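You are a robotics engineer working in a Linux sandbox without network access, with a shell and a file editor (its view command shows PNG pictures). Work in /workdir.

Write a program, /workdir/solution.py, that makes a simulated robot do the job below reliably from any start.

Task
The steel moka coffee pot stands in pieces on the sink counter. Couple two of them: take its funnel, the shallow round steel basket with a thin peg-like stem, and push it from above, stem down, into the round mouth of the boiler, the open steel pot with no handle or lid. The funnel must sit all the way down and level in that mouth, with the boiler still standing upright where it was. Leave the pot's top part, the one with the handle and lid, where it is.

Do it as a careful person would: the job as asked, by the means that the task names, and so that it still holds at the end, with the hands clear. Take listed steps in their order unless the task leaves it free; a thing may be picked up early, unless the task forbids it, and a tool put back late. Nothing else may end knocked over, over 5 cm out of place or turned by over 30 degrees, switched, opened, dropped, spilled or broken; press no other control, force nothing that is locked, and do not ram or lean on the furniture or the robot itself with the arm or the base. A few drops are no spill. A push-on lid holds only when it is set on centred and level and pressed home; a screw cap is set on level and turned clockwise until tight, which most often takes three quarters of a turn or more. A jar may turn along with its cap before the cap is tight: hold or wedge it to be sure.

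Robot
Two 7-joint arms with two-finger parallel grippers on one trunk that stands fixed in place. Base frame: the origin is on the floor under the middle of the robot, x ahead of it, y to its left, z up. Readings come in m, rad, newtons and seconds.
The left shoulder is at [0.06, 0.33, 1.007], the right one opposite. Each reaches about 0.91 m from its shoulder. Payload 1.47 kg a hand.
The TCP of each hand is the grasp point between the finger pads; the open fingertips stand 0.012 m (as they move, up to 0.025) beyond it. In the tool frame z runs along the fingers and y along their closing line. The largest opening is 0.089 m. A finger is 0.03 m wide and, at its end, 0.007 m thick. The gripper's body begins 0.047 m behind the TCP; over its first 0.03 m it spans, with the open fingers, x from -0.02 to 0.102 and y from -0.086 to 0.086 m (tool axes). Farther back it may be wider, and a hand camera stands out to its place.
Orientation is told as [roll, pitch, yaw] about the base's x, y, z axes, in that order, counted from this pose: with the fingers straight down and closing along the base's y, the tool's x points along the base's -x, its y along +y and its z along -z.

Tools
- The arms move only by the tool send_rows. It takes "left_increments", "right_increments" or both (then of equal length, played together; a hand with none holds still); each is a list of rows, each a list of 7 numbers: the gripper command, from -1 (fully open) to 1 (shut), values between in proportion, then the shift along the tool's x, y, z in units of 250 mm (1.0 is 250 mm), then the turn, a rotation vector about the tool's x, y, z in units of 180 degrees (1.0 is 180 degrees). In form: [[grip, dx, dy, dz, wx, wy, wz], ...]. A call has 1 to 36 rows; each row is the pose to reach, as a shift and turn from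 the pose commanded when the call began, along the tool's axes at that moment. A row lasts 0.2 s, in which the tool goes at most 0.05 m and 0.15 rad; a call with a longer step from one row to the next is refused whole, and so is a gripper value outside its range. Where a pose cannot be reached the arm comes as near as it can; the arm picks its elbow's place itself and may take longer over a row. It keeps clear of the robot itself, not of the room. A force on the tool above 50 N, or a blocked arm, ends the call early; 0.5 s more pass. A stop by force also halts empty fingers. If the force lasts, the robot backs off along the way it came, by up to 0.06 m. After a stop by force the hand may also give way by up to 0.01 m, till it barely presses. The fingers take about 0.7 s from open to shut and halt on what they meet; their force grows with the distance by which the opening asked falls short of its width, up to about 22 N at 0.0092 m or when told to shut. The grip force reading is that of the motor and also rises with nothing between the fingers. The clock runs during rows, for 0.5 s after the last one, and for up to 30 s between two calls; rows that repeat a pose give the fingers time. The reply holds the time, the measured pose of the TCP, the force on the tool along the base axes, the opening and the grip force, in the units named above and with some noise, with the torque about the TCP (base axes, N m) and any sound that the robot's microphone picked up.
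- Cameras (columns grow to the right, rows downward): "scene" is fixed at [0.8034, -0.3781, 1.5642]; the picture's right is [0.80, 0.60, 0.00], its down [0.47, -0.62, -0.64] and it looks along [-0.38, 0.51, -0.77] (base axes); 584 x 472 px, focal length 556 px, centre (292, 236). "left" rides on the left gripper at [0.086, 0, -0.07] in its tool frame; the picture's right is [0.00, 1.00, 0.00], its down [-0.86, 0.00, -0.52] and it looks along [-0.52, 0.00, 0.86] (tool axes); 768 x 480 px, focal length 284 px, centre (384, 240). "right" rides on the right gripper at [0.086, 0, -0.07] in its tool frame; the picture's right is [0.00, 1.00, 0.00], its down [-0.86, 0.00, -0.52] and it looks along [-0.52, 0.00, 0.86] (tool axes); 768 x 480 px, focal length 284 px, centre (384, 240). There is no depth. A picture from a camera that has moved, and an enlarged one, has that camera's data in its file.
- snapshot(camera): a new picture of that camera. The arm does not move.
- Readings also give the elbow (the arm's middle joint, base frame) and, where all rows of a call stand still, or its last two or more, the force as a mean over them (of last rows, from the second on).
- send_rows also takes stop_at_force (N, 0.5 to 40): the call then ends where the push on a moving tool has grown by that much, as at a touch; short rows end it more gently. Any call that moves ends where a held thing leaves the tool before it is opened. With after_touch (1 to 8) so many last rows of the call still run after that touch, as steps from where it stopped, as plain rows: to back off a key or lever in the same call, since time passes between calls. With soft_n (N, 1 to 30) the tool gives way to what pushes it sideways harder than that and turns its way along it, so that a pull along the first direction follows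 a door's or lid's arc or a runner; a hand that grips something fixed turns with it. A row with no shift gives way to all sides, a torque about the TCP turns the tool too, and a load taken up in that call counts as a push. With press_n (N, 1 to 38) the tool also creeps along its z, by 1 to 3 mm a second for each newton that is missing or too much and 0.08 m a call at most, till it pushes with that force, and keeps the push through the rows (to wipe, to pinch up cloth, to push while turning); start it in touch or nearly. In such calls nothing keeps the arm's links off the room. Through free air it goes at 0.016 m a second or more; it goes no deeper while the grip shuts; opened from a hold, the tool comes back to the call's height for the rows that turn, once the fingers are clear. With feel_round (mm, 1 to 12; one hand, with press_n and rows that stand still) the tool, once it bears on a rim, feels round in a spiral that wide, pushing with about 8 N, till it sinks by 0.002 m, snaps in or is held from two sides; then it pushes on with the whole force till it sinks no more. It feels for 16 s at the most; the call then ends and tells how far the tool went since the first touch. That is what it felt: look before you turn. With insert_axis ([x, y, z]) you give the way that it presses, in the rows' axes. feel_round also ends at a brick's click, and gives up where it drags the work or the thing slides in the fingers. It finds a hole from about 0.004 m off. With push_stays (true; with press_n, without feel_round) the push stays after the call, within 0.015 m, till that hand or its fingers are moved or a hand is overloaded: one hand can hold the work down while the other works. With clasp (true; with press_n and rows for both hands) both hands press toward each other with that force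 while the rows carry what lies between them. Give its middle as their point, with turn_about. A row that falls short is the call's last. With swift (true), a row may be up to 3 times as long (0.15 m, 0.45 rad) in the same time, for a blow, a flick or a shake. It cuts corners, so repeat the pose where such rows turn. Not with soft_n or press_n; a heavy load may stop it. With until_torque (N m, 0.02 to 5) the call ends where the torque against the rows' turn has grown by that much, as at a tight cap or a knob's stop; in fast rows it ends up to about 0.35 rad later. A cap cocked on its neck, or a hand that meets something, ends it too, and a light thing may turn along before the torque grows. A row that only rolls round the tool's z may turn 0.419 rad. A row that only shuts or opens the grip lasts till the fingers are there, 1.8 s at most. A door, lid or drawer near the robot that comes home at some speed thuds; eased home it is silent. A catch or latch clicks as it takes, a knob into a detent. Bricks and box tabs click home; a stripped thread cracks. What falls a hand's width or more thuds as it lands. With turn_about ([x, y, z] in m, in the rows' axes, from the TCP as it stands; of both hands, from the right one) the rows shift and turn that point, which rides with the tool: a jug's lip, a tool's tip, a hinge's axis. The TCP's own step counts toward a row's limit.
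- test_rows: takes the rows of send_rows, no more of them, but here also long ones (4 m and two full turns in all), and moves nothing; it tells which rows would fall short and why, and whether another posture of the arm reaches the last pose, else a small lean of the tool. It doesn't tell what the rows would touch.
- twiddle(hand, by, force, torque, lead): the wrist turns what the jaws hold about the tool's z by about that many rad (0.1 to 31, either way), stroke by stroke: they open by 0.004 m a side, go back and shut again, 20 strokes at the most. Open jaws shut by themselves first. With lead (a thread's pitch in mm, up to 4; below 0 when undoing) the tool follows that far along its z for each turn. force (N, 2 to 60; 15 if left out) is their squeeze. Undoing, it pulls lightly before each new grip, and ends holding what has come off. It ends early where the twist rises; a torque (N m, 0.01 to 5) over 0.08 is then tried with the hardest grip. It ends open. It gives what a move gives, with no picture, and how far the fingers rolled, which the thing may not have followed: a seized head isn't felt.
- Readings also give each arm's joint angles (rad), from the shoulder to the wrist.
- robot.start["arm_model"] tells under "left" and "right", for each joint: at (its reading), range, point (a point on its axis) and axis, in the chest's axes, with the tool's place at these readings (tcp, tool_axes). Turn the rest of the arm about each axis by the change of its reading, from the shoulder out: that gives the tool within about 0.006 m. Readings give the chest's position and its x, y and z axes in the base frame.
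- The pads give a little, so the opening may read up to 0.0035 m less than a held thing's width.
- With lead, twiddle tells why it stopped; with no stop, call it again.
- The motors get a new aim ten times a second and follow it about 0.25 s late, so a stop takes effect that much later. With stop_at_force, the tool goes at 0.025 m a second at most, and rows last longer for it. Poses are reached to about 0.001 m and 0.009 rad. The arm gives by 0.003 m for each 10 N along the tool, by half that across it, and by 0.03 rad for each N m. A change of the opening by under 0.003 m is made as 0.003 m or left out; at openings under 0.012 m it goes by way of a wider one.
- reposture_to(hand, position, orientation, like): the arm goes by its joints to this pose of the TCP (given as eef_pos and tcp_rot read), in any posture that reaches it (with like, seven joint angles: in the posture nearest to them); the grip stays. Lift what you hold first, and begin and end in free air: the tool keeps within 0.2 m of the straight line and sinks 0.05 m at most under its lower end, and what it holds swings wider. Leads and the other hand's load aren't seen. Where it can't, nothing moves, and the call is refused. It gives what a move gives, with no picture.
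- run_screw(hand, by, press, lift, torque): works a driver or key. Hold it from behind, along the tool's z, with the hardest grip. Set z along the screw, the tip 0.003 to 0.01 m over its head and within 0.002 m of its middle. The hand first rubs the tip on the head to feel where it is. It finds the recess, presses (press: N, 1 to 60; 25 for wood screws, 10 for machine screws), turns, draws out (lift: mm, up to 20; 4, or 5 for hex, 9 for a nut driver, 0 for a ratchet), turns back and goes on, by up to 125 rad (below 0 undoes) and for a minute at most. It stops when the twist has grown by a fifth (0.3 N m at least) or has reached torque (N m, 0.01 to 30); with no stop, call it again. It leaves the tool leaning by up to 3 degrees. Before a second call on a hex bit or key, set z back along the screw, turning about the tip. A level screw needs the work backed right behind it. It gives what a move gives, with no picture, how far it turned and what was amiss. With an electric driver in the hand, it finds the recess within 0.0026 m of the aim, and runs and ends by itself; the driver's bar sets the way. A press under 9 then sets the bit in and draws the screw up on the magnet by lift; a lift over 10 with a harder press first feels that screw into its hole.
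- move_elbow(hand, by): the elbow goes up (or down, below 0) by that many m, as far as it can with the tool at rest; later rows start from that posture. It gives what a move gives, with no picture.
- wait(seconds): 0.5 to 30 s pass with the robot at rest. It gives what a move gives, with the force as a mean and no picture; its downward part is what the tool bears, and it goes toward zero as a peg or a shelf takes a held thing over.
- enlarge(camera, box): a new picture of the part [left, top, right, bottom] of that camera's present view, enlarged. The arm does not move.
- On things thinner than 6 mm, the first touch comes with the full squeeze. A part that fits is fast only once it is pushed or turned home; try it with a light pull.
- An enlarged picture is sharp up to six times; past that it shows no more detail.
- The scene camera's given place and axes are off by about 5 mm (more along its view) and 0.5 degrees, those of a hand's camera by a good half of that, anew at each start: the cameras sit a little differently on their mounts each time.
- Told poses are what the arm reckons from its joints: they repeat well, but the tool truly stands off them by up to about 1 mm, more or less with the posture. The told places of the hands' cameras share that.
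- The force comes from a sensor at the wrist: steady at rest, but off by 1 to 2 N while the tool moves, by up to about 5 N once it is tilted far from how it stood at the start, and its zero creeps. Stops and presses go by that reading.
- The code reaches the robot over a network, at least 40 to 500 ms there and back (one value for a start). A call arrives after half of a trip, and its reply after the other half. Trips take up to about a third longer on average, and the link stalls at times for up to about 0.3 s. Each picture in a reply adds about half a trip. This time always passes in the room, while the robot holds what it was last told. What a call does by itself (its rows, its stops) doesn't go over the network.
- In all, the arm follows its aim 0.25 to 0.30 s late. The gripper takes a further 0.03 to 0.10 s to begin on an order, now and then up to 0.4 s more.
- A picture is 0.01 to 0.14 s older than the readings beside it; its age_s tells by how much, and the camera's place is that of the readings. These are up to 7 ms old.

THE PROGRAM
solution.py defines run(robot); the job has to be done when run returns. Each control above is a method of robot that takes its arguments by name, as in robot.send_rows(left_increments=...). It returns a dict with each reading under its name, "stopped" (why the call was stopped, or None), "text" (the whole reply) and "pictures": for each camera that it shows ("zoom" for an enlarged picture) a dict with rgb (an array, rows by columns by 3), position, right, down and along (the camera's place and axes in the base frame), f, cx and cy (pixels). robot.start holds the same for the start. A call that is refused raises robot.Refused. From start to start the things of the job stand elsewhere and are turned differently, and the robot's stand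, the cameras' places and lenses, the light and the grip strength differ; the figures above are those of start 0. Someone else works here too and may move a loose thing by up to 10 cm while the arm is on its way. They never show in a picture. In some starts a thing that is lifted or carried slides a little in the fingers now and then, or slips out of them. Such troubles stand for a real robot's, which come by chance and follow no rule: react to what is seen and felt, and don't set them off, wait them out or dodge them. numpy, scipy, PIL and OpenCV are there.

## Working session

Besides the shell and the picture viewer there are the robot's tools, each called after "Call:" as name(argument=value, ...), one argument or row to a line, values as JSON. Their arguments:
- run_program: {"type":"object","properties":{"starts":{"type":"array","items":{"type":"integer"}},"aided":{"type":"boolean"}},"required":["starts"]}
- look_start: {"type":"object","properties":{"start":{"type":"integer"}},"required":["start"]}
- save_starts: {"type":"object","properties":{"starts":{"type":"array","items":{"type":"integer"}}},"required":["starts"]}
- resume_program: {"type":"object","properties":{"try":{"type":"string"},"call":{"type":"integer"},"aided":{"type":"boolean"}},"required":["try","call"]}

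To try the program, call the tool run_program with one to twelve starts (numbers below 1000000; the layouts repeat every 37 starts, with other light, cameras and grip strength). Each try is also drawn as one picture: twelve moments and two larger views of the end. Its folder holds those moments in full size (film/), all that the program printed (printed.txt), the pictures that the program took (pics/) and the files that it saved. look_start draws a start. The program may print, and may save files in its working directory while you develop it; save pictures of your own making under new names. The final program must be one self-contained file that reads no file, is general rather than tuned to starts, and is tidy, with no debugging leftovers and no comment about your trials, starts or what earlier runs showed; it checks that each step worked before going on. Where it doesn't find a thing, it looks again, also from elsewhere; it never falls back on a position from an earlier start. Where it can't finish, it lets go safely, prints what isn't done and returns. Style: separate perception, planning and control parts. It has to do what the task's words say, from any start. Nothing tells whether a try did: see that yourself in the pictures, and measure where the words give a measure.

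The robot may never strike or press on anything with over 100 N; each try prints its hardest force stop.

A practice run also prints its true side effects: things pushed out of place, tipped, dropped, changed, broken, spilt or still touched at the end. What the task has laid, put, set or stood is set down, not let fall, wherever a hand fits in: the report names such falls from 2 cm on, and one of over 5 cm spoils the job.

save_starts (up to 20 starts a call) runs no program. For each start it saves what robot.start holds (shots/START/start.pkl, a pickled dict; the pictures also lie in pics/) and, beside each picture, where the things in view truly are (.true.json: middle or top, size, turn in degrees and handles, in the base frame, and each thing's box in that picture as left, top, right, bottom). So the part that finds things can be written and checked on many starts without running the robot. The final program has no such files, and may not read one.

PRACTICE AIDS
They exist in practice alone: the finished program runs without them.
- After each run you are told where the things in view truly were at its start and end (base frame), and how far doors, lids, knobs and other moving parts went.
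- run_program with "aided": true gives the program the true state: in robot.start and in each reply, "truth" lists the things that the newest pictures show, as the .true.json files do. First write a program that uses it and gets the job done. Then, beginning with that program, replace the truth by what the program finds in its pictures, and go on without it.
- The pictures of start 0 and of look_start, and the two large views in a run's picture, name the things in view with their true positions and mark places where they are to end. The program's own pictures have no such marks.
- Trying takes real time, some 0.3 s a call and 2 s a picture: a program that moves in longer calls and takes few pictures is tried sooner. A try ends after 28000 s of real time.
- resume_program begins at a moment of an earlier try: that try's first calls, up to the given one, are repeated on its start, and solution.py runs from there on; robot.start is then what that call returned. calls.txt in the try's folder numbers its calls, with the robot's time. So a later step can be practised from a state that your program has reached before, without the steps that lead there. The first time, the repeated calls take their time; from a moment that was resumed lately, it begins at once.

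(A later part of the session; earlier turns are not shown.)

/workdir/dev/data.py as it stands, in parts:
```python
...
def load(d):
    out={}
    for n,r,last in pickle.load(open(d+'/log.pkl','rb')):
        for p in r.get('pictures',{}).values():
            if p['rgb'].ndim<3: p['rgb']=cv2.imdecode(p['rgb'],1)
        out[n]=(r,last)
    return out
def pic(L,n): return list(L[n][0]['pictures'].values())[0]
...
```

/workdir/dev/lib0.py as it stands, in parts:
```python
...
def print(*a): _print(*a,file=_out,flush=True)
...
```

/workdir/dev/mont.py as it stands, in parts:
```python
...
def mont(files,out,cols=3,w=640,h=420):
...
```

```bash
cd /workdir; cat > dev/core.py <<'E'
import numpy as np, cv2
from scipy.spatial.transform import Rotation as Rot
UP=np.array([0,0,1.])
def unit(v): return v/np.linalg.norm(v,axis=-1,keepdims=True)
class View:
    def __init__(s,p,shift=0):
        s.eye=np.array(p['position'],float)+shift
        u,_,vt=np.linalg.svd(np.array([p['right'],p['down'],p['along']],float)); s.axes=u@vt
        s.f=p['f']; s.rgb=p['rgb']
        s.M=np.array([[s.f,0,p['cx']-.5],[0,s.f,p['cy']-.5],[0,0,1]])@s.axes
        s.fields={}
    def project(s,P):
        q=(P-s.eye)@s.M.T
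        return q[...,:2]/np.maximum(q[...,2:],1e-3)
    def pixel(s,P): return np.linalg.norm(P-s.eye)/s.f
    def field(s,blur,G0=G0 if 'G0' in dir() else 2.):
        if 0 not in s.fields:
            im=cv2.GaussianBlur(16*np.sqrt(s.rgb.astype(np.float32)),(0,0),PAR['s0'])
            gx=cv2.Sobel(im,-1,1,0,scale=1/8); gy=cv2.Sobel(im,-1,0,1,scale=1/8)
            xx,yy,xy=(gx*gx).mean(2),(gy*gy).mean(2),(gx*gy).mean(2)
            e=xx+yy
            n=e*(1-PAR['loc'])+PAR['loc']*cv2.GaussianBlur(e,(0,0),PAR['ls'])+PAR['g0']**2
            s.fields[0]=np.dstack([(xx-yy)/n,2*xy/n])
        if blur not in s.fields: s.fields[blur]=cv2.GaussianBlur(s.fields[0],(0,0),blur)
        return s.fields[blur]
    def support(s,P,T,moved,blur=0):
        d=unit(s.project(P+1e-4*T)-s.project(P)+1e-9)
        w=np.stack([d[:,1]**2-d[:,0]**2,-2*d[:,0]*d[:,1]],-1).astype(np.float32)
        uv=s.project(moved).astype(np.float32)
        return (cv2.remap(s.field(blur),uv,None,cv2.INTER_LINEAR)*w).sum(-1)
PAR=dict(s0=.7,loc=.5,ls=2.5,g0=2.)
def line(a,b,n):
    a,b=np.array(a,float),np.array(b,float)
    return a+np.outer((np.arange(n)+.5)/n,b-a),np.tile(unit(b-a),(n,1))
def join(parts): return tuple(np.concatenate(x) for x in zip(*parts))
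def climb(cost,spread,rounds=12,n=200,seed=0):
    rng=np.random.default_rng(seed); m=np.zeros(len(spread)); C=np.diag(np.square(spread))
    for i in range(rounds):
        X=rng.multivariate_normal(m,C,n); X[0]=m
        best=X[np.argsort(-cost(X))[:n//10]]
        C=.7*np.cov(best.T)+.3*C; m=best.mean(0)
    return m
E
cat > dev/fing.py <<'E'
import sys; sys.path.insert(0,'dev')
from core import *; from data import *; from mont import mont
from scipy.optimize import minimize
R0=np.diag([-1.,1,-1])
S=[]
for i in range(37):
    s=pickle.load(open(f'shots/{i}/start.pkl','rb'))
    for a in ['left','right']:
        R=Rot.from_euler('xyz',s[a+'_tcp_rot']).as_matrix()@R0; p=dict(s['pictures'][a])
        p['position']=np.array([.086,0,-.07]); p['right']=np.array([0,1.,0]); p['down']=np.array([-.8563,0,-.5165]); p['along']=np.array([-.5165,0,.8563])
        S.append(View(p))
def model(q):
    xf,xb,zt,zb,yo,yg,zs,xt=q; y=.0444; out=[]
    for s in (-1,1):
        out+=[line([xf-.003,s*y,zt],[xb+.003,s*y,zt],14),line([xb,s*y,zt-.003],[xb,s*y,zb+.003],22),line([xt,s*yo,zt-.003],[xt,s*yo,zs+.003],22),
              line([xt,s*yg,zt-.003],[xt,s*yg,zs+.003],14),line([xt,s*(yg+.001),zs],[xt,s*(yo-.0005),zs],8)]
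    return join(out)
q=np.array([.0135,-.0137,.0132,-.023,.0516,.0456,-.0243,.015])
def fit(v,q):
    P,T=model(q); g=np.arange(-.009,.0091,.001); G=np.stack(np.meshgrid(g,g,g),-1).reshape(-1,3)
    d=G[v.support(P,T,P+G[:,None],1.5).mean(1).argmax()]
    d=d+climb(lambda X:v.support(P,T,P+d+X[:,None]).mean(1),[.0007]*3)
    return d,v.support(P,T,(P+d)[None]).mean()
for it in range(3):
    D=[fit(v,q) for v in S]; d=np.array([x[0] for x in D]); sc=np.array([x[1] for x in D])
    print('mean',(d.mean(0)*1e3).round(2),'std',(d.std(0)*1e3).round(2),'max',(abs(d).max(0)*1e3).round(1),'score',np.percentile(sc,[0,10,50,100]).round(2))
    m=d.mean(0); q=q+np.array([m[0],m[0],m[2],m[2],0,0,m[2],m[0]]); d=d-m*[1,0,1]
    for k in [1,2,4,5,6]:
        c=[]
        for e in np.arange(-.001,.00101,.0001):
            qq=q.copy(); qq[k]+=e; P,T=model(qq); c.append((np.mean([v.support(P,T,(P+x)[None]).mean() for v,x in zip(S,d)]),e))
        q[k]+=max(c)[1]
    print(q.round(4))
ims=[]
for i in np.argsort(sc)[:4]:
    im=cv2.resize(S[i].rgb[260:,160:610,::-1],None,fx=2,fy=2)
    for u in S[i].project(model(q)[0]+d[i]): cv2.circle(im,(int((u[0]-160+.5)*2),int((u[1]-260+.5)*2)),1,(0,255,0),-1)
    ims.append(im)
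mont(ims,'out/a.jpg',2,900,440)
E
time python3 dev/fing.py
```

```text
mean [ 0.58 -0.12 -3.49] std [2.11 1.52 2.84] max [5.7 3.6 9.7] score [0.62 0.7  0.77 0.93]
[ 0.0141 -0.0141  0.0101 -0.0265  0.0517  0.0466 -0.0278  0.0156]
mean [ 0.05 -0.16 -0.1 ] std [2.07 1.54 2.82] max [6.  3.6 7. ] score [0.85 0.98 1.05 1.23]
[ 0.0141 -0.0144  0.0102 -0.0266  0.0516  0.0467 -0.0279  0.0156]
mean [ 0.02 -0.16 -0.06] std [2.06 1.53 2.82] max [6.1 3.6 7. ] score [0.87 1.   1.1  1.27]
[ 0.0141 -0.0144  0.0102 -0.0267  0.0516  0.0467 -0.028   0.0156]
real	0m16.976s
user	0m17.268s
sys	0m0.401s
```

View /workdir/out/a.jpg

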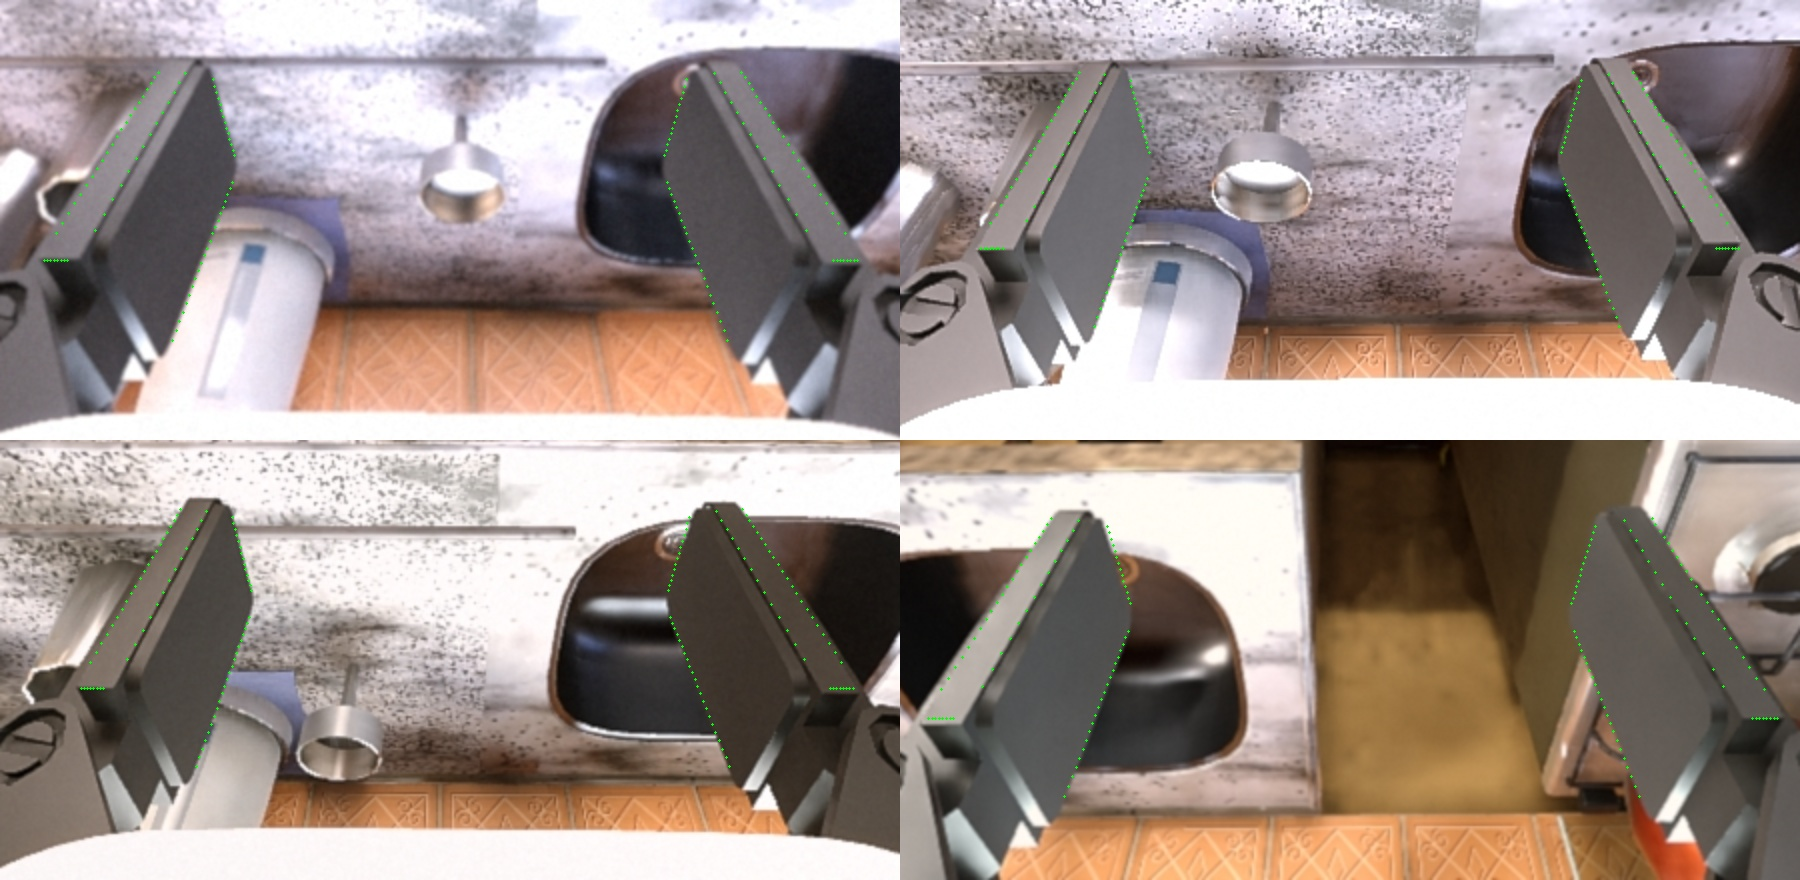

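```bash
cd /workdir; ls; ls dev runs; cat dev/lib0.py; cat dev/e5.py
```

```text
dev
out
pics
runs
shots
solution.py
start0
dev:
core.py
data.py
e1.py
e2.py
e3.py
e4.py
e5.py
fing.py
lib0.py
list.py
meas.py
mont.py

runs:
003_start0
004_start0
005_start0
006_start0
007_start12
007_start27
008_start30
008_start34
008_start4
009_start0
009_start11
009_start14
009_start15
009_start16
009_start2
009_start20
009_start21
009_start22
009_start33
009_start6
009_start8
import numpy as np, cv2, pickle
from scipy.spatial.transform import Rotation as Rot
_out=open('trace.txt','w') if __name__!='lib0' else None
np.set_printoptions(suppress=True)
_print=print
def print(*a): _print(*a,file=_out,flush=True)
R0=np.diag([-1.,1,-1])
SH={'left':np.array([.06,.33,1.007]),'right':np.array([.06,-.33,1.007])}
def tool(heading,lean):
    # fingers lean towards heading, camera on top
    return Rot.from_euler('z',heading).as_matrix()@Rot.from_euler('y',-lean).as_matrix()@np.diag([1.,-1,-1])
class H:
    def __init__(s,robot):
        s.r=robot; s.last=robot.start; s.grip={'left':-1,'right':-1}; s.log=[]
    def up(s,rep):
        s.last={**s.last,**rep}; return rep
    def pose(s,h):
        return np.array(s.last[h+'_eef_pos']), Rot.from_euler('xyz',s.last[h+'_tcp_rot']).as_matrix()@R0
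    def move(s,h,p=None,R=None,grip=None,step=.04,turn=.13,hold=0,**kw):
        p0,Ra=s.pose(h)
        p=p0 if p is None else np.array(p,float); R=Ra if R is None else R
        if grip is not None: s.grip[h]=grip
        d=Ra.T@(p-p0); w=Rot.from_matrix(Ra.T@R).as_rotvec()
        n=max(1,int(np.ceil(max(np.linalg.norm(d)/step,np.linalg.norm(w)/turn))))
        rows=[[s.grip[h],*(d*k/n/.25),*(w*k/n/np.pi)] for k in list(range(1,n+1))+[n]*hold]
        rows=[[float(x) for x in r] for r in rows]
        rep=s.up(s.r.send_rows(**{h+'_increments':rows},**kw))
        q,Rq=s.pose(h)
        print(h[0],'at',np.round(q,4),'F',rep[h+'_force'],'w',rep[h+'_gripper_width'],rep[h+'_gripper_force'],(rep['stopped'] or '')[:70])
        return rep
    def save(s,name,rep):
        s.log.append((name,{k:v for k,v in rep.items()},dict(s.last,pictures=None)))
        for c,p in rep.get('pictures',{}).items(): cv2.imwrite(f'{name}_{c}.png',p['rgb'][:,:,::-1])
    def dump(s): pickle.dump(s.log,open('log.pkl','wb'))
def proj(c,P):
    d=np.asarray(P)-c['position']; z=d@c['along']
    return np.stack([c['cx']+c['f']*(d@c['right'])/z,c['cy']+c['f']*(d@c['down'])/z],-1)
def zoom(h,cam,c,P,r):
    u=proj(c,P); k=r*c['f']/((P-c['position'])@c['along'])
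    return h.r.enlarge(camera=cam,box=[max(0,int(u[0]-k)),max(0,int(u[1]-k)),min(c['rgb'].shape[1],int(u[0]+k)),min(c['rgb'].shape[0],int(u[1]+k))])
def truth(rep,name):
    t=rep['truth']
    for x in (t if isinstance(t,list) else t['things']):
        if x['name']==name and 'centre' in x: return x
from scipy.spatial.transform import Slerp
def rows_for(h,a,way,step=.04,turn=.13):
    p0,Ra=h.pose(a); p,R=p0,Ra; rows=[]
    for q,Q in way:
        q=np.array(q,float); w=Rot.from_matrix(R.T@Q).as_rotvec()
        n=max(1,int(np.ceil(max(np.linalg.norm(q-p)/step,np.linalg.norm(w)/turn))))
        for k in range(1,n+1):
            Rk=R@Rot.from_rotvec(w*k/n).as_matrix()
            rows.append([float(x) for x in [h.grip[a],*(Ra.T@(p+(q-p)*k/n-p0)/.25),*(Rot.from_matrix(Ra.T@Rk).as_rotvec()/np.pi)]])
        p,R=q,Q
    return rows
def both(h,ways):
    rr={a:rows_for(h,a,w) for a,w in ways.items()}; n=max(map(len,rr.values()))
    r=h.up(h.r.send_rows(**{a+'_increments':v+[v[-1]]*(n-len(v)) for a,v in rr.items()}))
    for a in ways:
        e=np.linalg.norm(h.pose(a)[0]-ways[a][-1][0])
        print('both',a,round(e,4),h.last[a+'_joint angles'],r['stopped'],[l for l in r['text'].split('\n') if 'reach' in l])
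def slack(a,p,R):
    q=p-.247*R[:,2]-SH[a]; al=q@R[:,2]; rad=np.linalg.norm(q-al*R[:,2])
    return .649-np.hypot(al,rad-.076)
def bearing(a,p): return np.arctan2(p[1]-SH[a][1],p[0]-SH[a][0])
def work(h,robot):
    def T(r,tag):
        t=truth(r,'moka funnel'); b=truth(r,'moka pot'); print('   T',tag,t and (t['centre'],t['tilt'],t['yaw']),b and (b['centre'],b['tilt'],b['yaw']))
        return t and np.array(t['centre']), b and np.array(b['centre'])
    def shots(n,cam,targets):
        r=robot.snapshot(camera=cam); h.log.append((n,r,dict(h.last,pictures=None))); F,B=T(r,n)
        for k in targets:
            P={'F':F,'B':B}[k]
            if P is None: continue
            try: h.log.append((n+k,zoom(h,cam,r['pictures'][cam],P+[0,0,.04],.065),dict(h.last,pictures=None)))
            except robot.Refused as e: print('refused',e)
        return F,B
    h.log.append(('start',robot.start,None))
    sg={a:np.sign(h.last[a+'_joint angles'][6])*(1 if a=='left' else -1) for a in SH}
    ready={a:np.array([.42,np.sign(SH[a][1])*.25,1.18]) for a in SH}
    both(h,{a:[((h.pose(a)[0]+ready[a])/2,tool(sg[a]*np.pi/2,0))] for a in SH})
    both(h,{a:[(ready[a],tool(-np.sign(SH[a][1])*.3,np.radians(50)))] for a in SH})
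    for c in ['left','right','scene']:
        f,b=shots('survey_'+c,c,'FB')
        if f is not None: F=f
        if b is not None: B=b
    best=None
    for lean in np.radians(np.arange(35,71,5)):
        s={a:min(slack(a,np.array([P[0],P[1],z]),tool(bearing(a,P),lean)) for P,z in [(F,1.02),(B,1.055)]) for a in SH}
        a=max(s,key=s.get)
        if s[a]>.02: break
    print('arm',a,'lean',np.degrees(lean),s)
    o='left' if a=='right' else 'right'
    both(h,{o:[([.36,np.sign(SH[o][1])*.48,1.18],tool(0,np.radians(35)))]})
    low=.018*np.cos(lean)+.015*np.sin(lean); fwd=.018*np.sin(lean)-.015*np.cos(lean)+.002
    def over(P,z):
        hd=bearing(a,P); return np.array([P[0]-fwd*np.cos(hd),P[1]-fwd*np.sin(hd),z]),tool(hd,lean)
    zg=.936-.023+low
    h.move(a,*over(F,1.02)); print(h.last[a+'_joint angles'])
    F,b=shots('lookF',a,'F')
    h.move(a,*over(F,.98),step=.02); F,b=shots('preF',a,'')
    h.move(a,*over(F,zg),step=.015,hold=1); shots('atF',a,'')
    h.move(a,grip=1)
    r=h.move(a,*over(F,zg+.105),step=.02); T(r,'lifted')
    if not r['stopped']:
        d=(F-B)/np.linalg.norm(F-B)
        r=h.move(a,*over(B+d*.12,zg+.105),step=.03); T(r,'carried')
    if r['stopped'] or h.last[a+'_gripper_width']<.05:
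        print('DROPPED'); h.move(a,h.pose(a)[0]*[1,1,0]+[0,0,1.06]); h.move(a,grip=-1); shots('dropped',a,'F'); shots('dropped_scene','scene','F'); return
    f,b=shots('lookB',a,'FB'); B=B if b is None else b
    r=h.move(a,*over(B,zg+.105),step=.03); print(h.last[a+'_joint angles'])
    f,b=shots('overB',a,''); shots('overB_scene','scene','')
    print('SLIDE',round(zg+.105-(zg-.893)-f[2],4))
    if r['stopped']: print('DROPPED'); return
    off=h.pose(a)[0]-f
    r=h.move(a,np.array([B[0],B[1],.93])+off,step=.015)
    r=h.move(a,np.array([B[0],B[1],.893])+off,step=.003,stop_at_force=3); T(r,'touch')
    h.move(a,h.pose(a)[0]+[0,0,.001]); h.move(a,grip=-1)
    h.move(a,*over(B,1.03),step=.02); shots('done',a,'B')
def run(robot):
    h=H(robot)
    try: work(h,robot)
    finally:
        for n,r,_ in h.log:
            for p in r.get('pictures',{}).values(): p['rgb']=cv2.imencode('.png',p['rgb'])[1]
        h.dump()
```

```bash
cd /workdir; cat dev/core.py; cat dev/fing.py; cat dev/data.py; cat dev/mont.py
```

```text
import numpy as np, cv2
from scipy.spatial.transform import Rotation as Rot
UP=np.array([0,0,1.])
def unit(v): return v/np.linalg.norm(v,axis=-1,keepdims=True)
class View:
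    def __init__(s,p,shift=0):
        s.eye=np.array(p['position'],float)+shift
        u,_,vt=np.linalg.svd(np.array([p['right'],p['down'],p['along']],float)); s.axes=u@vt
        s.f=p['f']; s.rgb=p['rgb']
        s.M=np.array([[s.f,0,p['cx']-.5],[0,s.f,p['cy']-.5],[0,0,1]])@s.axes
        s.fields={}
    def project(s,P):
        q=(P-s.eye)@s.M.T
        return q[...,:2]/np.maximum(q[...,2:],1e-3)
    def pixel(s,P): return np.linalg.norm(P-s.eye)/s.f
    def field(s,blur,G0=G0 if 'G0' in dir() else 2.):
        if 0 not in s.fields:
            im=cv2.GaussianBlur(16*np.sqrt(s.rgb.astype(np.float32)),(0,0),PAR['s0'])
            gx=cv2.Sobel(im,-1,1,0,scale=1/8); gy=cv2.Sobel(im,-1,0,1,scale=1/8)
            xx,yy,xy=(gx*gx).mean(2),(gy*gy).mean(2),(gx*gy).mean(2)
            e=xx+yy
            n=e*(1-PAR['loc'])+PAR['loc']*cv2.GaussianBlur(e,(0,0),PAR['ls'])+PAR['g0']**2
            s.fields[0]=np.dstack([(xx-yy)/n,2*xy/n])
        if blur not in s.fields: s.fields[blur]=cv2.GaussianBlur(s.fields[0],(0,0),blur)
        return s.fields[blur]
    def support(s,P,T,moved,blur=0):
        d=unit(s.project(P+1e-4*T)-s.project(P)+1e-9)
        w=np.stack([d[:,1]**2-d[:,0]**2,-2*d[:,0]*d[:,1]],-1).astype(np.float32)
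        uv=s.project(moved).astype(np.float32)
        return (cv2.remap(s.field(blur),uv,None,cv2.INTER_LINEAR)*w).sum(-1)
PAR=dict(s0=.7,loc=.5,ls=2.5,g0=2.)
def line(a,b,n):
    a,b=np.array(a,float),np.array(b,float)
    return a+np.outer((np.arange(n)+.5)/n,b-a),np.tile(unit(b-a),(n,1))
def join(parts): return tuple(np.concatenate(x) for x in zip(*parts))
def climb(cost,spread,rounds=12,n=200,seed=0):
    rng=np.random.default_rng(seed); m=np.zeros(len(spread)); C=np.diag(np.square(spread))
    for i in range(rounds):
        X=rng.multivariate_normal(m,C,n); X[0]=m
        best=X[np.argsort(-cost(X))[:n//10]]
        C=.7*np.cov(best.T)+.3*C; m=best.mean(0)
    return m
import sys; sys.path.insert(0,'dev')
from core import *; from data import *; from mont import mont
from scipy.optimize import minimize
R0=np.diag([-1.,1,-1])
S=[]
for i in range(37):
    s=pickle.load(open(f'shots/{i}/start.pkl','rb'))
    for a in ['left','right']:
        R=Rot.from_euler('xyz',s[a+'_tcp_rot']).as_matrix()@R0; p=dict(s['pictures'][a])
        p['position']=np.array([.086,0,-.07]); p['right']=np.array([0,1.,0]); p['down']=np.array([-.8563,0,-.5165]); p['along']=np.array([-.5165,0,.8563])
        S.append(View(p))
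def model(q):
    xf,xb,zt,zb,yo,yg,zs,xt=q; y=.0444; out=[]
    for s in (-1,1):
        out+=[line([xf-.003,s*y,zt],[xb+.003,s*y,zt],14),line([xb,s*y,zt-.003],[xb,s*y,zb+.003],22),line([xt,s*yo,zt-.003],[xt,s*yo,zs+.003],22),
              line([xt,s*yg,zt-.003],[xt,s*yg,zs+.003],14),line([xt,s*(yg+.001),zs],[xt,s*(yo-.0005),zs],8)]
    return join(out)
q=np.array([.0135,-.0137,.0132,-.023,.0516,.0456,-.0243,.015])
def fit(v,q):
    P,T=model(q); g=np.arange(-.009,.0091,.001); G=np.stack(np.meshgrid(g,g,g),-1).reshape(-1,3)
    d=G[v.support(P,T,P+G[:,None],1.5).mean(1).argmax()]
    d=d+climb(lambda X:v.support(P,T,P+d+X[:,None]).mean(1),[.0007]*3)
    return d,v.support(P,T,(P+d)[None]).mean()
for it in range(3):
    D=[fit(v,q) for v in S]; d=np.array([x[0] for x in D]); sc=np.array([x[1] for x in D])
    print('mean',(d.mean(0)*1e3).round(2),'std',(d.std(0)*1e3).round(2),'max',(abs(d).max(0)*1e3).round(1),'score',np.percentile(sc,[0,10,50,100]).round(2))
    m=d.mean(0); q=q+np.array([m[0],m[0],m[2],m[2],0,0,m[2],m[0]]); d=d-m*[1,0,1]
    for k in [1,2,4,5,6]:
        c=[]
        for e in np.arange(-.001,.00101,.0001):
            qq=q.copy(); qq[k]+=e; P,T=model(qq); c.append((np.mean([v.support(P,T,(P+x)[None]).mean() for v,x in zip(S,d)]),e))
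        q[k]+=max(c)[1]
    print(q.round(4))
ims=[]
for i in np.argsort(sc)[:4]:
    im=cv2.resize(S[i].rgb[260:,160:610,::-1],None,fx=2,fy=2)
    for u in S[i].project(model(q)[0]+d[i]): cv2.circle(im,(int((u[0]-160+.5)*2),int((u[1]-260+.5)*2)),1,(0,255,0),-1)
    ims.append(im)
mont(ims,'out/a.jpg',2,900,440)
import pickle,cv2,numpy as np,glob
def load(d):
    out={}
    for n,r,last in pickle.load(open(d+'/log.pkl','rb')):
        for p in r.get('pictures',{}).values():
            if p['rgb'].ndim<3: p['rgb']=cv2.imdecode(p['rgb'],1)
        out[n]=(r,last)
    return out
def pic(L,n): return list(L[n][0]['pictures'].values())[0]
def tr(r,name):
    for x in r['truth']:
        if x['name']==name and 'centre' in x: return x
import sys,cv2,numpy as np
def mont(files,out,cols=3,w=640,h=420):
    ims=[]
    for f in files:
        im=cv2.imread(f) if isinstance(f,str) else f
        s=min(w/im.shape[1],h/im.shape[0]); im=cv2.resize(im,None,fx=s,fy=s,interpolation=cv2.INTER_AREA)
        c=np.zeros((h,w,3),np.uint8); c[:im.shape[0],:im.shape[1]]=im[:h,:w]
        if isinstance(f,str): cv2.putText(c,f[-28:],(3,14),0,.45,(0,255,0),1)
        ims.append(c)
    while len(ims)%cols: ims.append(ims[0]*0)
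    cv2.imwrite(out,np.vstack([np.hstack(ims[j:j+cols]) for j in range(0,len(ims),cols)]))
if __name__=='__main__':
    mont(sys.argv[3:],sys.argv[1],int(sys.argv[2]))
```

```bash
cd /workdir; cat > dev/v1.py <<'E'
import sys; sys.path.insert(0,'dev')
from data import *; from mont import mont
L=load('runs/009_start'+sys.argv[1])
print(list(L))
names=['survey_left','survey_right','survey_scene','survey_leftF','survey_rightB','survey_sceneB','lookF','lookFF','preF','atF','lookB','lookBF','lookBB','overB','done','doneB']
ims=[]
for n in names:
    if n in L: 
        im=pic(L,n)['rgb'][:,:,::-1].copy(); cv2.putText(im,n,(5,25),0,.9,(0,255,0),2); ims.append(im)
mont(ims,'out/a.jpg',4,500,320)
print(L['start'][0]['truth'])
E
python dev/v1.py 6
```

```text
['start', 'survey_left', 'survey_leftF', 'survey_leftB', 'survey_right', 'survey_rightF', 'survey_rightB', 'survey_scene', 'survey_sceneF', 'survey_sceneB', 'lookF', 'lookFF', 'preF', 'atF', 'lookB', 'lookBF', 'lookBB', 'overB', 'overB_scene', 'done', 'doneB']
[{'name': 'moka funnel', 'centre': [0.783, 0.071, 0.893], 'size': [0.072, 0.072, 0.086], 'yaw': -177.0, 'tilt': 0, 'foot_top_z': [0.85, 0.936]}, {'name': 'moka pot', 'top': [0.653, -0.17, 0.856], 'size': [0.078, 0.078], 'yaw': 165.0}, {'name': 'moka pot', 'centre': [0.655, -0.17, 0.897], 'size': [0.109, 0.109, 0.09], 'yaw': 165.0, 'tilt': 2, 'foot_top_z': [0.849, 0.945]}, {'name': 'sponge', 'centre': [0.581, -0.429, 0.87], 'corners': [[0.622, -0.393, 0.861], [0.531, -0.407, 0.878], [0.54, -0.466, 0.879], [0.631, -0.452, 0.862]], 'top_z': 0.89}]
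```

View /workdir/out/a.jpg

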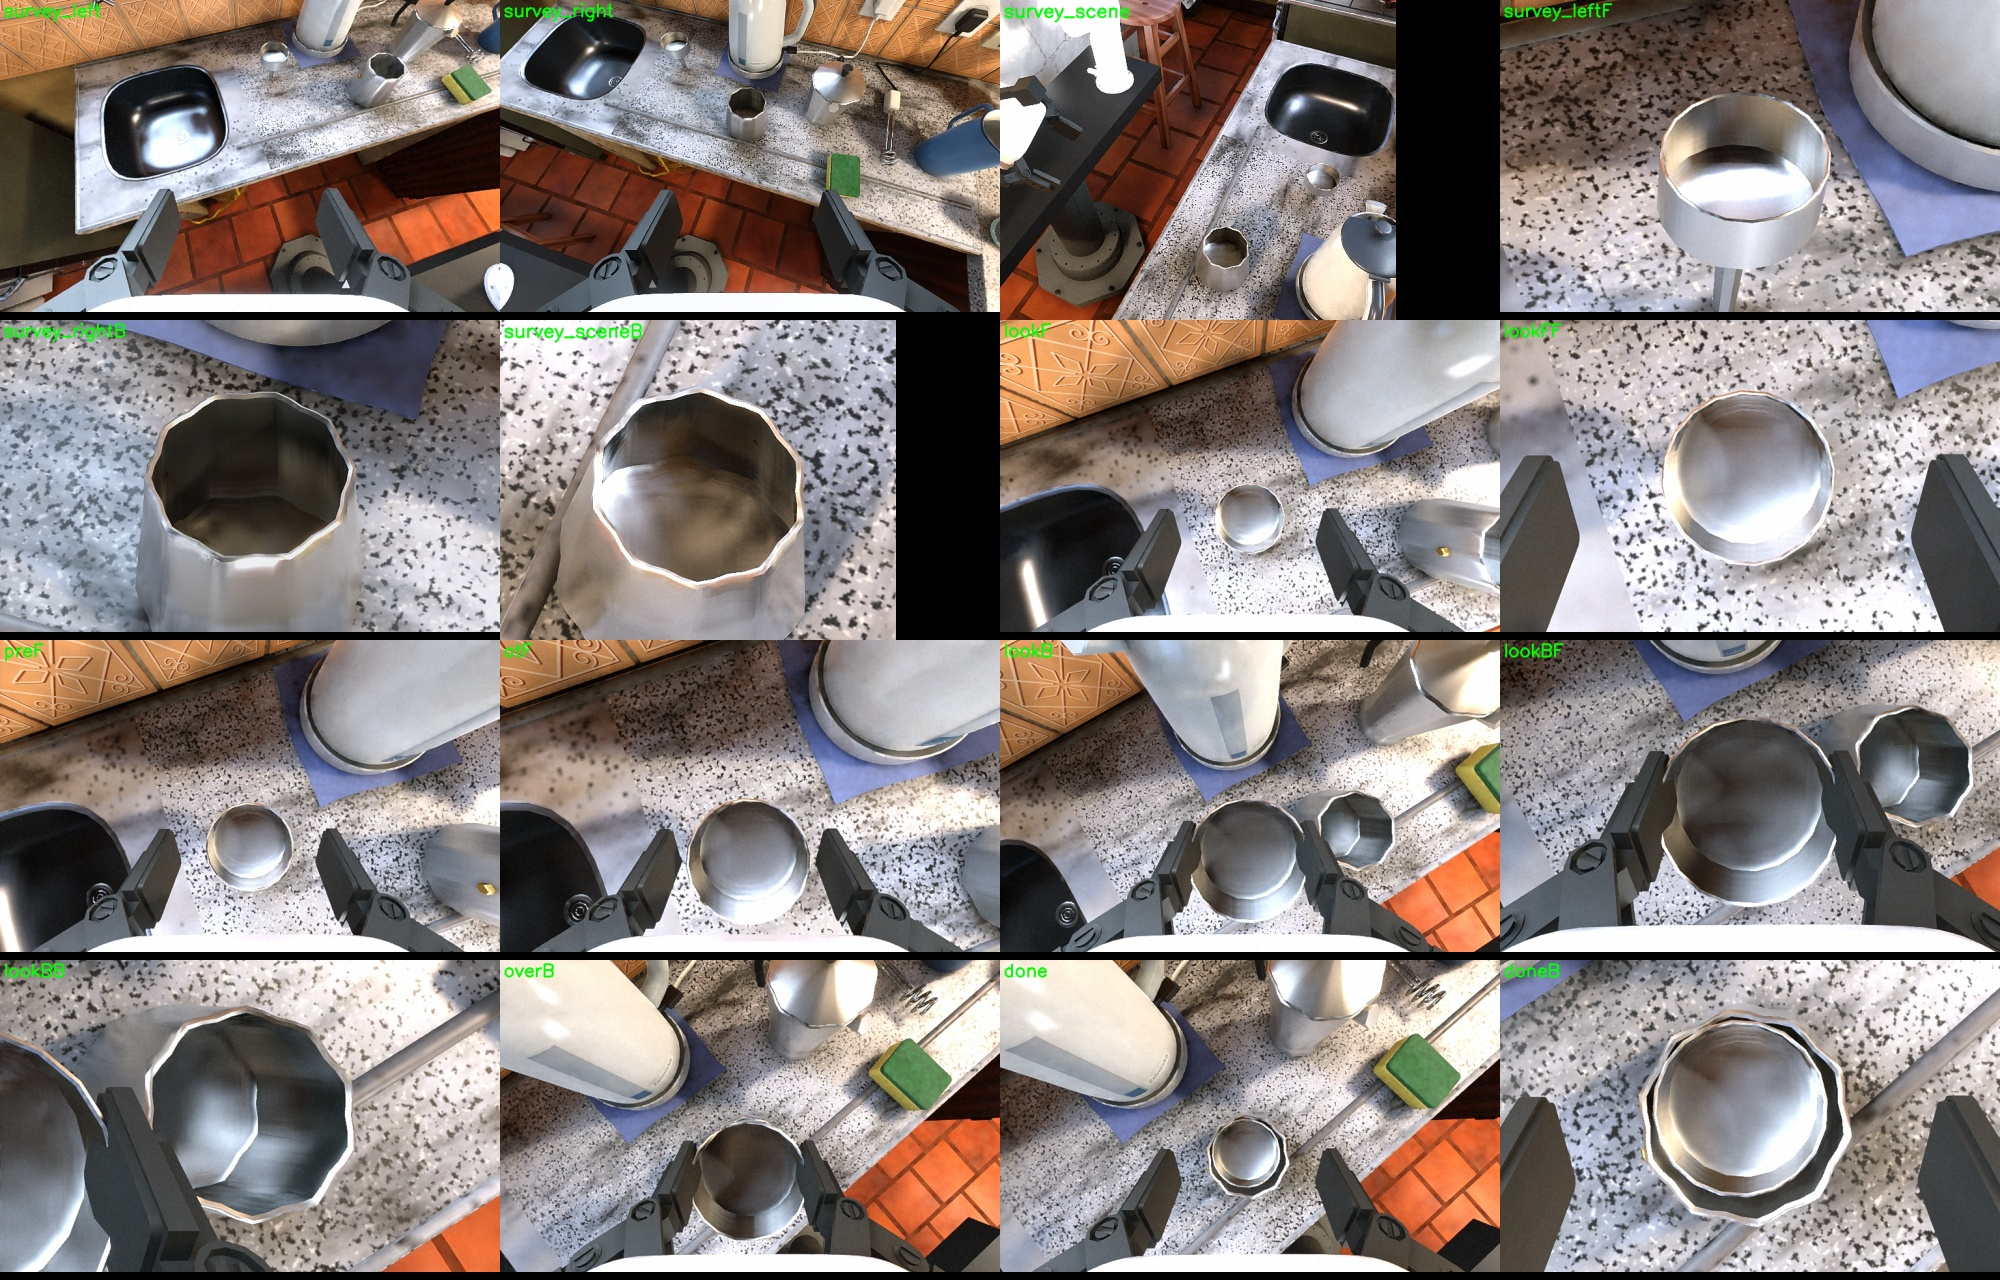

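```bash
cd /workdir; cat > dev/p1.py <<'E'
import sys; sys.path.insert(0,'dev')
from core import *; from data import *; from mont import mont
R0=np.diag([-1.,1,-1])
def ring(radii,z,corners=20,per=3):
    a=np.arange(corners+1)*2*np.pi/corners
    r=np.resize(radii,corners+1) if np.ndim(radii) else np.full(corners+1,radii)
    V=np.column_stack([r*np.cos(a),r*np.sin(a),np.full(corners+1,z)])
    return join([line(V[i],V[i+1],per) for i in range(corners)])
def crossing(P,eye,z):
    t=(z-P[:,2])/(eye[2]-P[:,2]+1e-9)
    return np.linalg.norm(P[:,:2]+t[:,None]*(eye[:2]-P[:,:2]),axis=1)
def facing(P,eye,slope=0):
    r=np.linalg.norm(P[:,:2],axis=1)
    return (P[:,:2]*(eye[:2]-P[:,:2])).sum(1)/r+slope*(eye[2]-P[:,2])>0
def flanks(r0,z0,r1,z1,eye,n):
    slope=(r1-r0)/(z0-z1)
    c=(r0-slope*(eye[2]-z0))/(np.hypot(*eye[:2])+1e-9)
    if abs(c)>=1: return np.zeros((0,3)),np.zeros((0,3))
    out=[]
    for s in (-1,1):
        a=np.arctan2(eye[1],eye[0])+s*np.arccos(c)
        out.append(line([r0*np.cos(a),r0*np.sin(a),z0],[r1*np.cos(a),r1*np.sin(a),z1],n))
    return join(out)
def keep(e,m): return e[0][m],e[1][m]
FQ=dict(ro=.036,ri=.0345,fl=.024,bk=.026,st=.006,H=.086,rf=.0345)
def funnel(eye,q=FQ):
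    o,i,f,b=ring(q['ro'],0),ring(q['ri'],0),ring(q['rf'],-q['fl']),ring(q['ro'],-q['bk'])
    st=flanks(q['st'],-q['bk'],q['st'],-q['H'],eye,15)
    above,below=eye[2]>0,eye[2]<-q['bk']
    return dict(o=keep(o,above|facing(o[0],eye)),i=keep(i,np.full(60,above)),f=keep(f,above&(crossing(f[0],eye,0)<q['ri'])),b=keep(b,below|facing(b[0],eye)),
       s=flanks(q['ro'],0,q['ro'],-q['bk'],eye,6),st=keep(st,below|(crossing(st[0],eye,-q['bk'])>q['ro'])))
BQ=dict(o1=.044,o2=.0415,i1=.041,i2=.0385,b1=.0545,b2=.0515,f1=.051,f2=.048,r0=.0435,r1=.054,zb=.09)
def boiler(eye,q=BQ):
    o,i,b,f=ring([q['o1'],q['o2']],0),ring([q['i1'],q['i2']],0),ring([q['b1'],q['b2']],-q['zb']),ring([q['f1'],q['f2']],-.086)
    return dict(o=o,i=i,b=keep(b,facing(b[0],eye,.115)),f=keep(f,crossing(f[0],eye,0)<q['i2']),s=flanks(q['r0'],0,q['r1'],-.09,eye,16))
def place(model,p,R,eye):
    return {k:(p+P@R.T,T@R.T) for k,(P,T) in model(R.T@(eye-p)).items()}
def draw(v,parts,box=None,scale=2):
    U=v.project(np.concatenate([P for P,T in parts.values()]))
    x0,y0=np.maximum(U.min(0)-25,0).astype(int); x1,y1=(U.max(0)+25).astype(int)
    im=v.rgb[y0:y1,x0:x1,::-1]; k=480/max(im.shape[:2]); im=cv2.resize(im,None,fx=k,fy=k,interpolation=cv2.INTER_CUBIC)
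    for u in U: cv2.circle(im,(int((u[0]-x0+.5)*k*16),int((u[1]-y0+.5)*k*16)),18,(0,255,0),-1,cv2.LINE_AA,4)
    return im
def fit(v,model,p,R,period):
    for blur,sp,yaws in [(4,.004,1),(2,.002,12),(1,.001,1)]:
        best=None
        for y in np.arange(yaws)*period/yaws:
            Ry=R@Rot.from_euler('z',y).as_matrix(); P,T=join(place(model,p,Ry,v.eye).values())
            f=lambda X:v.support(P,T,P+X[:,None],blur).mean(1)
            d=climb(f,[sp]*3,rounds=8); s=f(d[None])[0]
            if best is None or s>best[0]: best=(s,p+d,Ry)
        s,p,R=best
    return s,p,R
if __name__=='__main__':
  ims=[]
  for st in [0,6,11]:
    L=load(f'runs/009_start{st}')
    for n,nm in [('survey_leftF','moka funnel'),('lookFF','moka funnel'),('survey_rightB','moka pot'),('survey_sceneB','moka pot')]:
        if n not in L: continue
        v=View(pic(L,n)); t=tr(L['start'][0],nm); model=funnel if 'funnel' in nm else boiler
        p=np.array(t['centre'])+[0,0,.043 if 'funnel' in nm else .045]; R=Rot.from_euler('z',t['yaw'],degrees=True).as_matrix()
        s,p2,R2=fit(v,model,p,R,np.radians(18 if 'funnel' in nm else 36))
        print(st,n,round(s,2),((p2-p)*1e3).round(1),np.degrees(Rot.from_matrix(R.T@R2).as_rotvec()[2]).round())
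        ims.append(draw(v,place(model,p2,R2,v.eye)))
  mont(ims,'out/a.jpg',4,480,480)
E
python dev/p1.py
```

```text
0 survey_leftF 0.73 [ 3.8  1.1 -5.9] 1.0
0 lookFF 0.76 [ 2.6 -2.3 -2.3] 0.0
0 survey_rightB 0.54 [-1.7 -3.5  1.7] 18.0
0 survey_sceneB 0.54 [ 1.9 -0.1  3.6] 18.0
6 survey_leftF 0.71 [ 2.8  1.8 -4.2] 16.0
6 lookFF 0.7 [ 0.6  1.1 -2.3] 0.0
6 survey_rightB 0.42 [ 0.2  0.4 -2.8] 18.0
6 survey_sceneB 0.43 [ 1.8 -8.8 11.8] 18.0
11 survey_leftF 0.71 [0.6 0.7 0.2] 0.0
11 lookFF 0.77 [-0.9 -0.1  2. ] 0.0
11 survey_rightB 0.59 [ 2.1 -1.9  5.1] 18.0
11 survey_sceneB 0.57 [-0.9  7.9 16.8] 18.0
```

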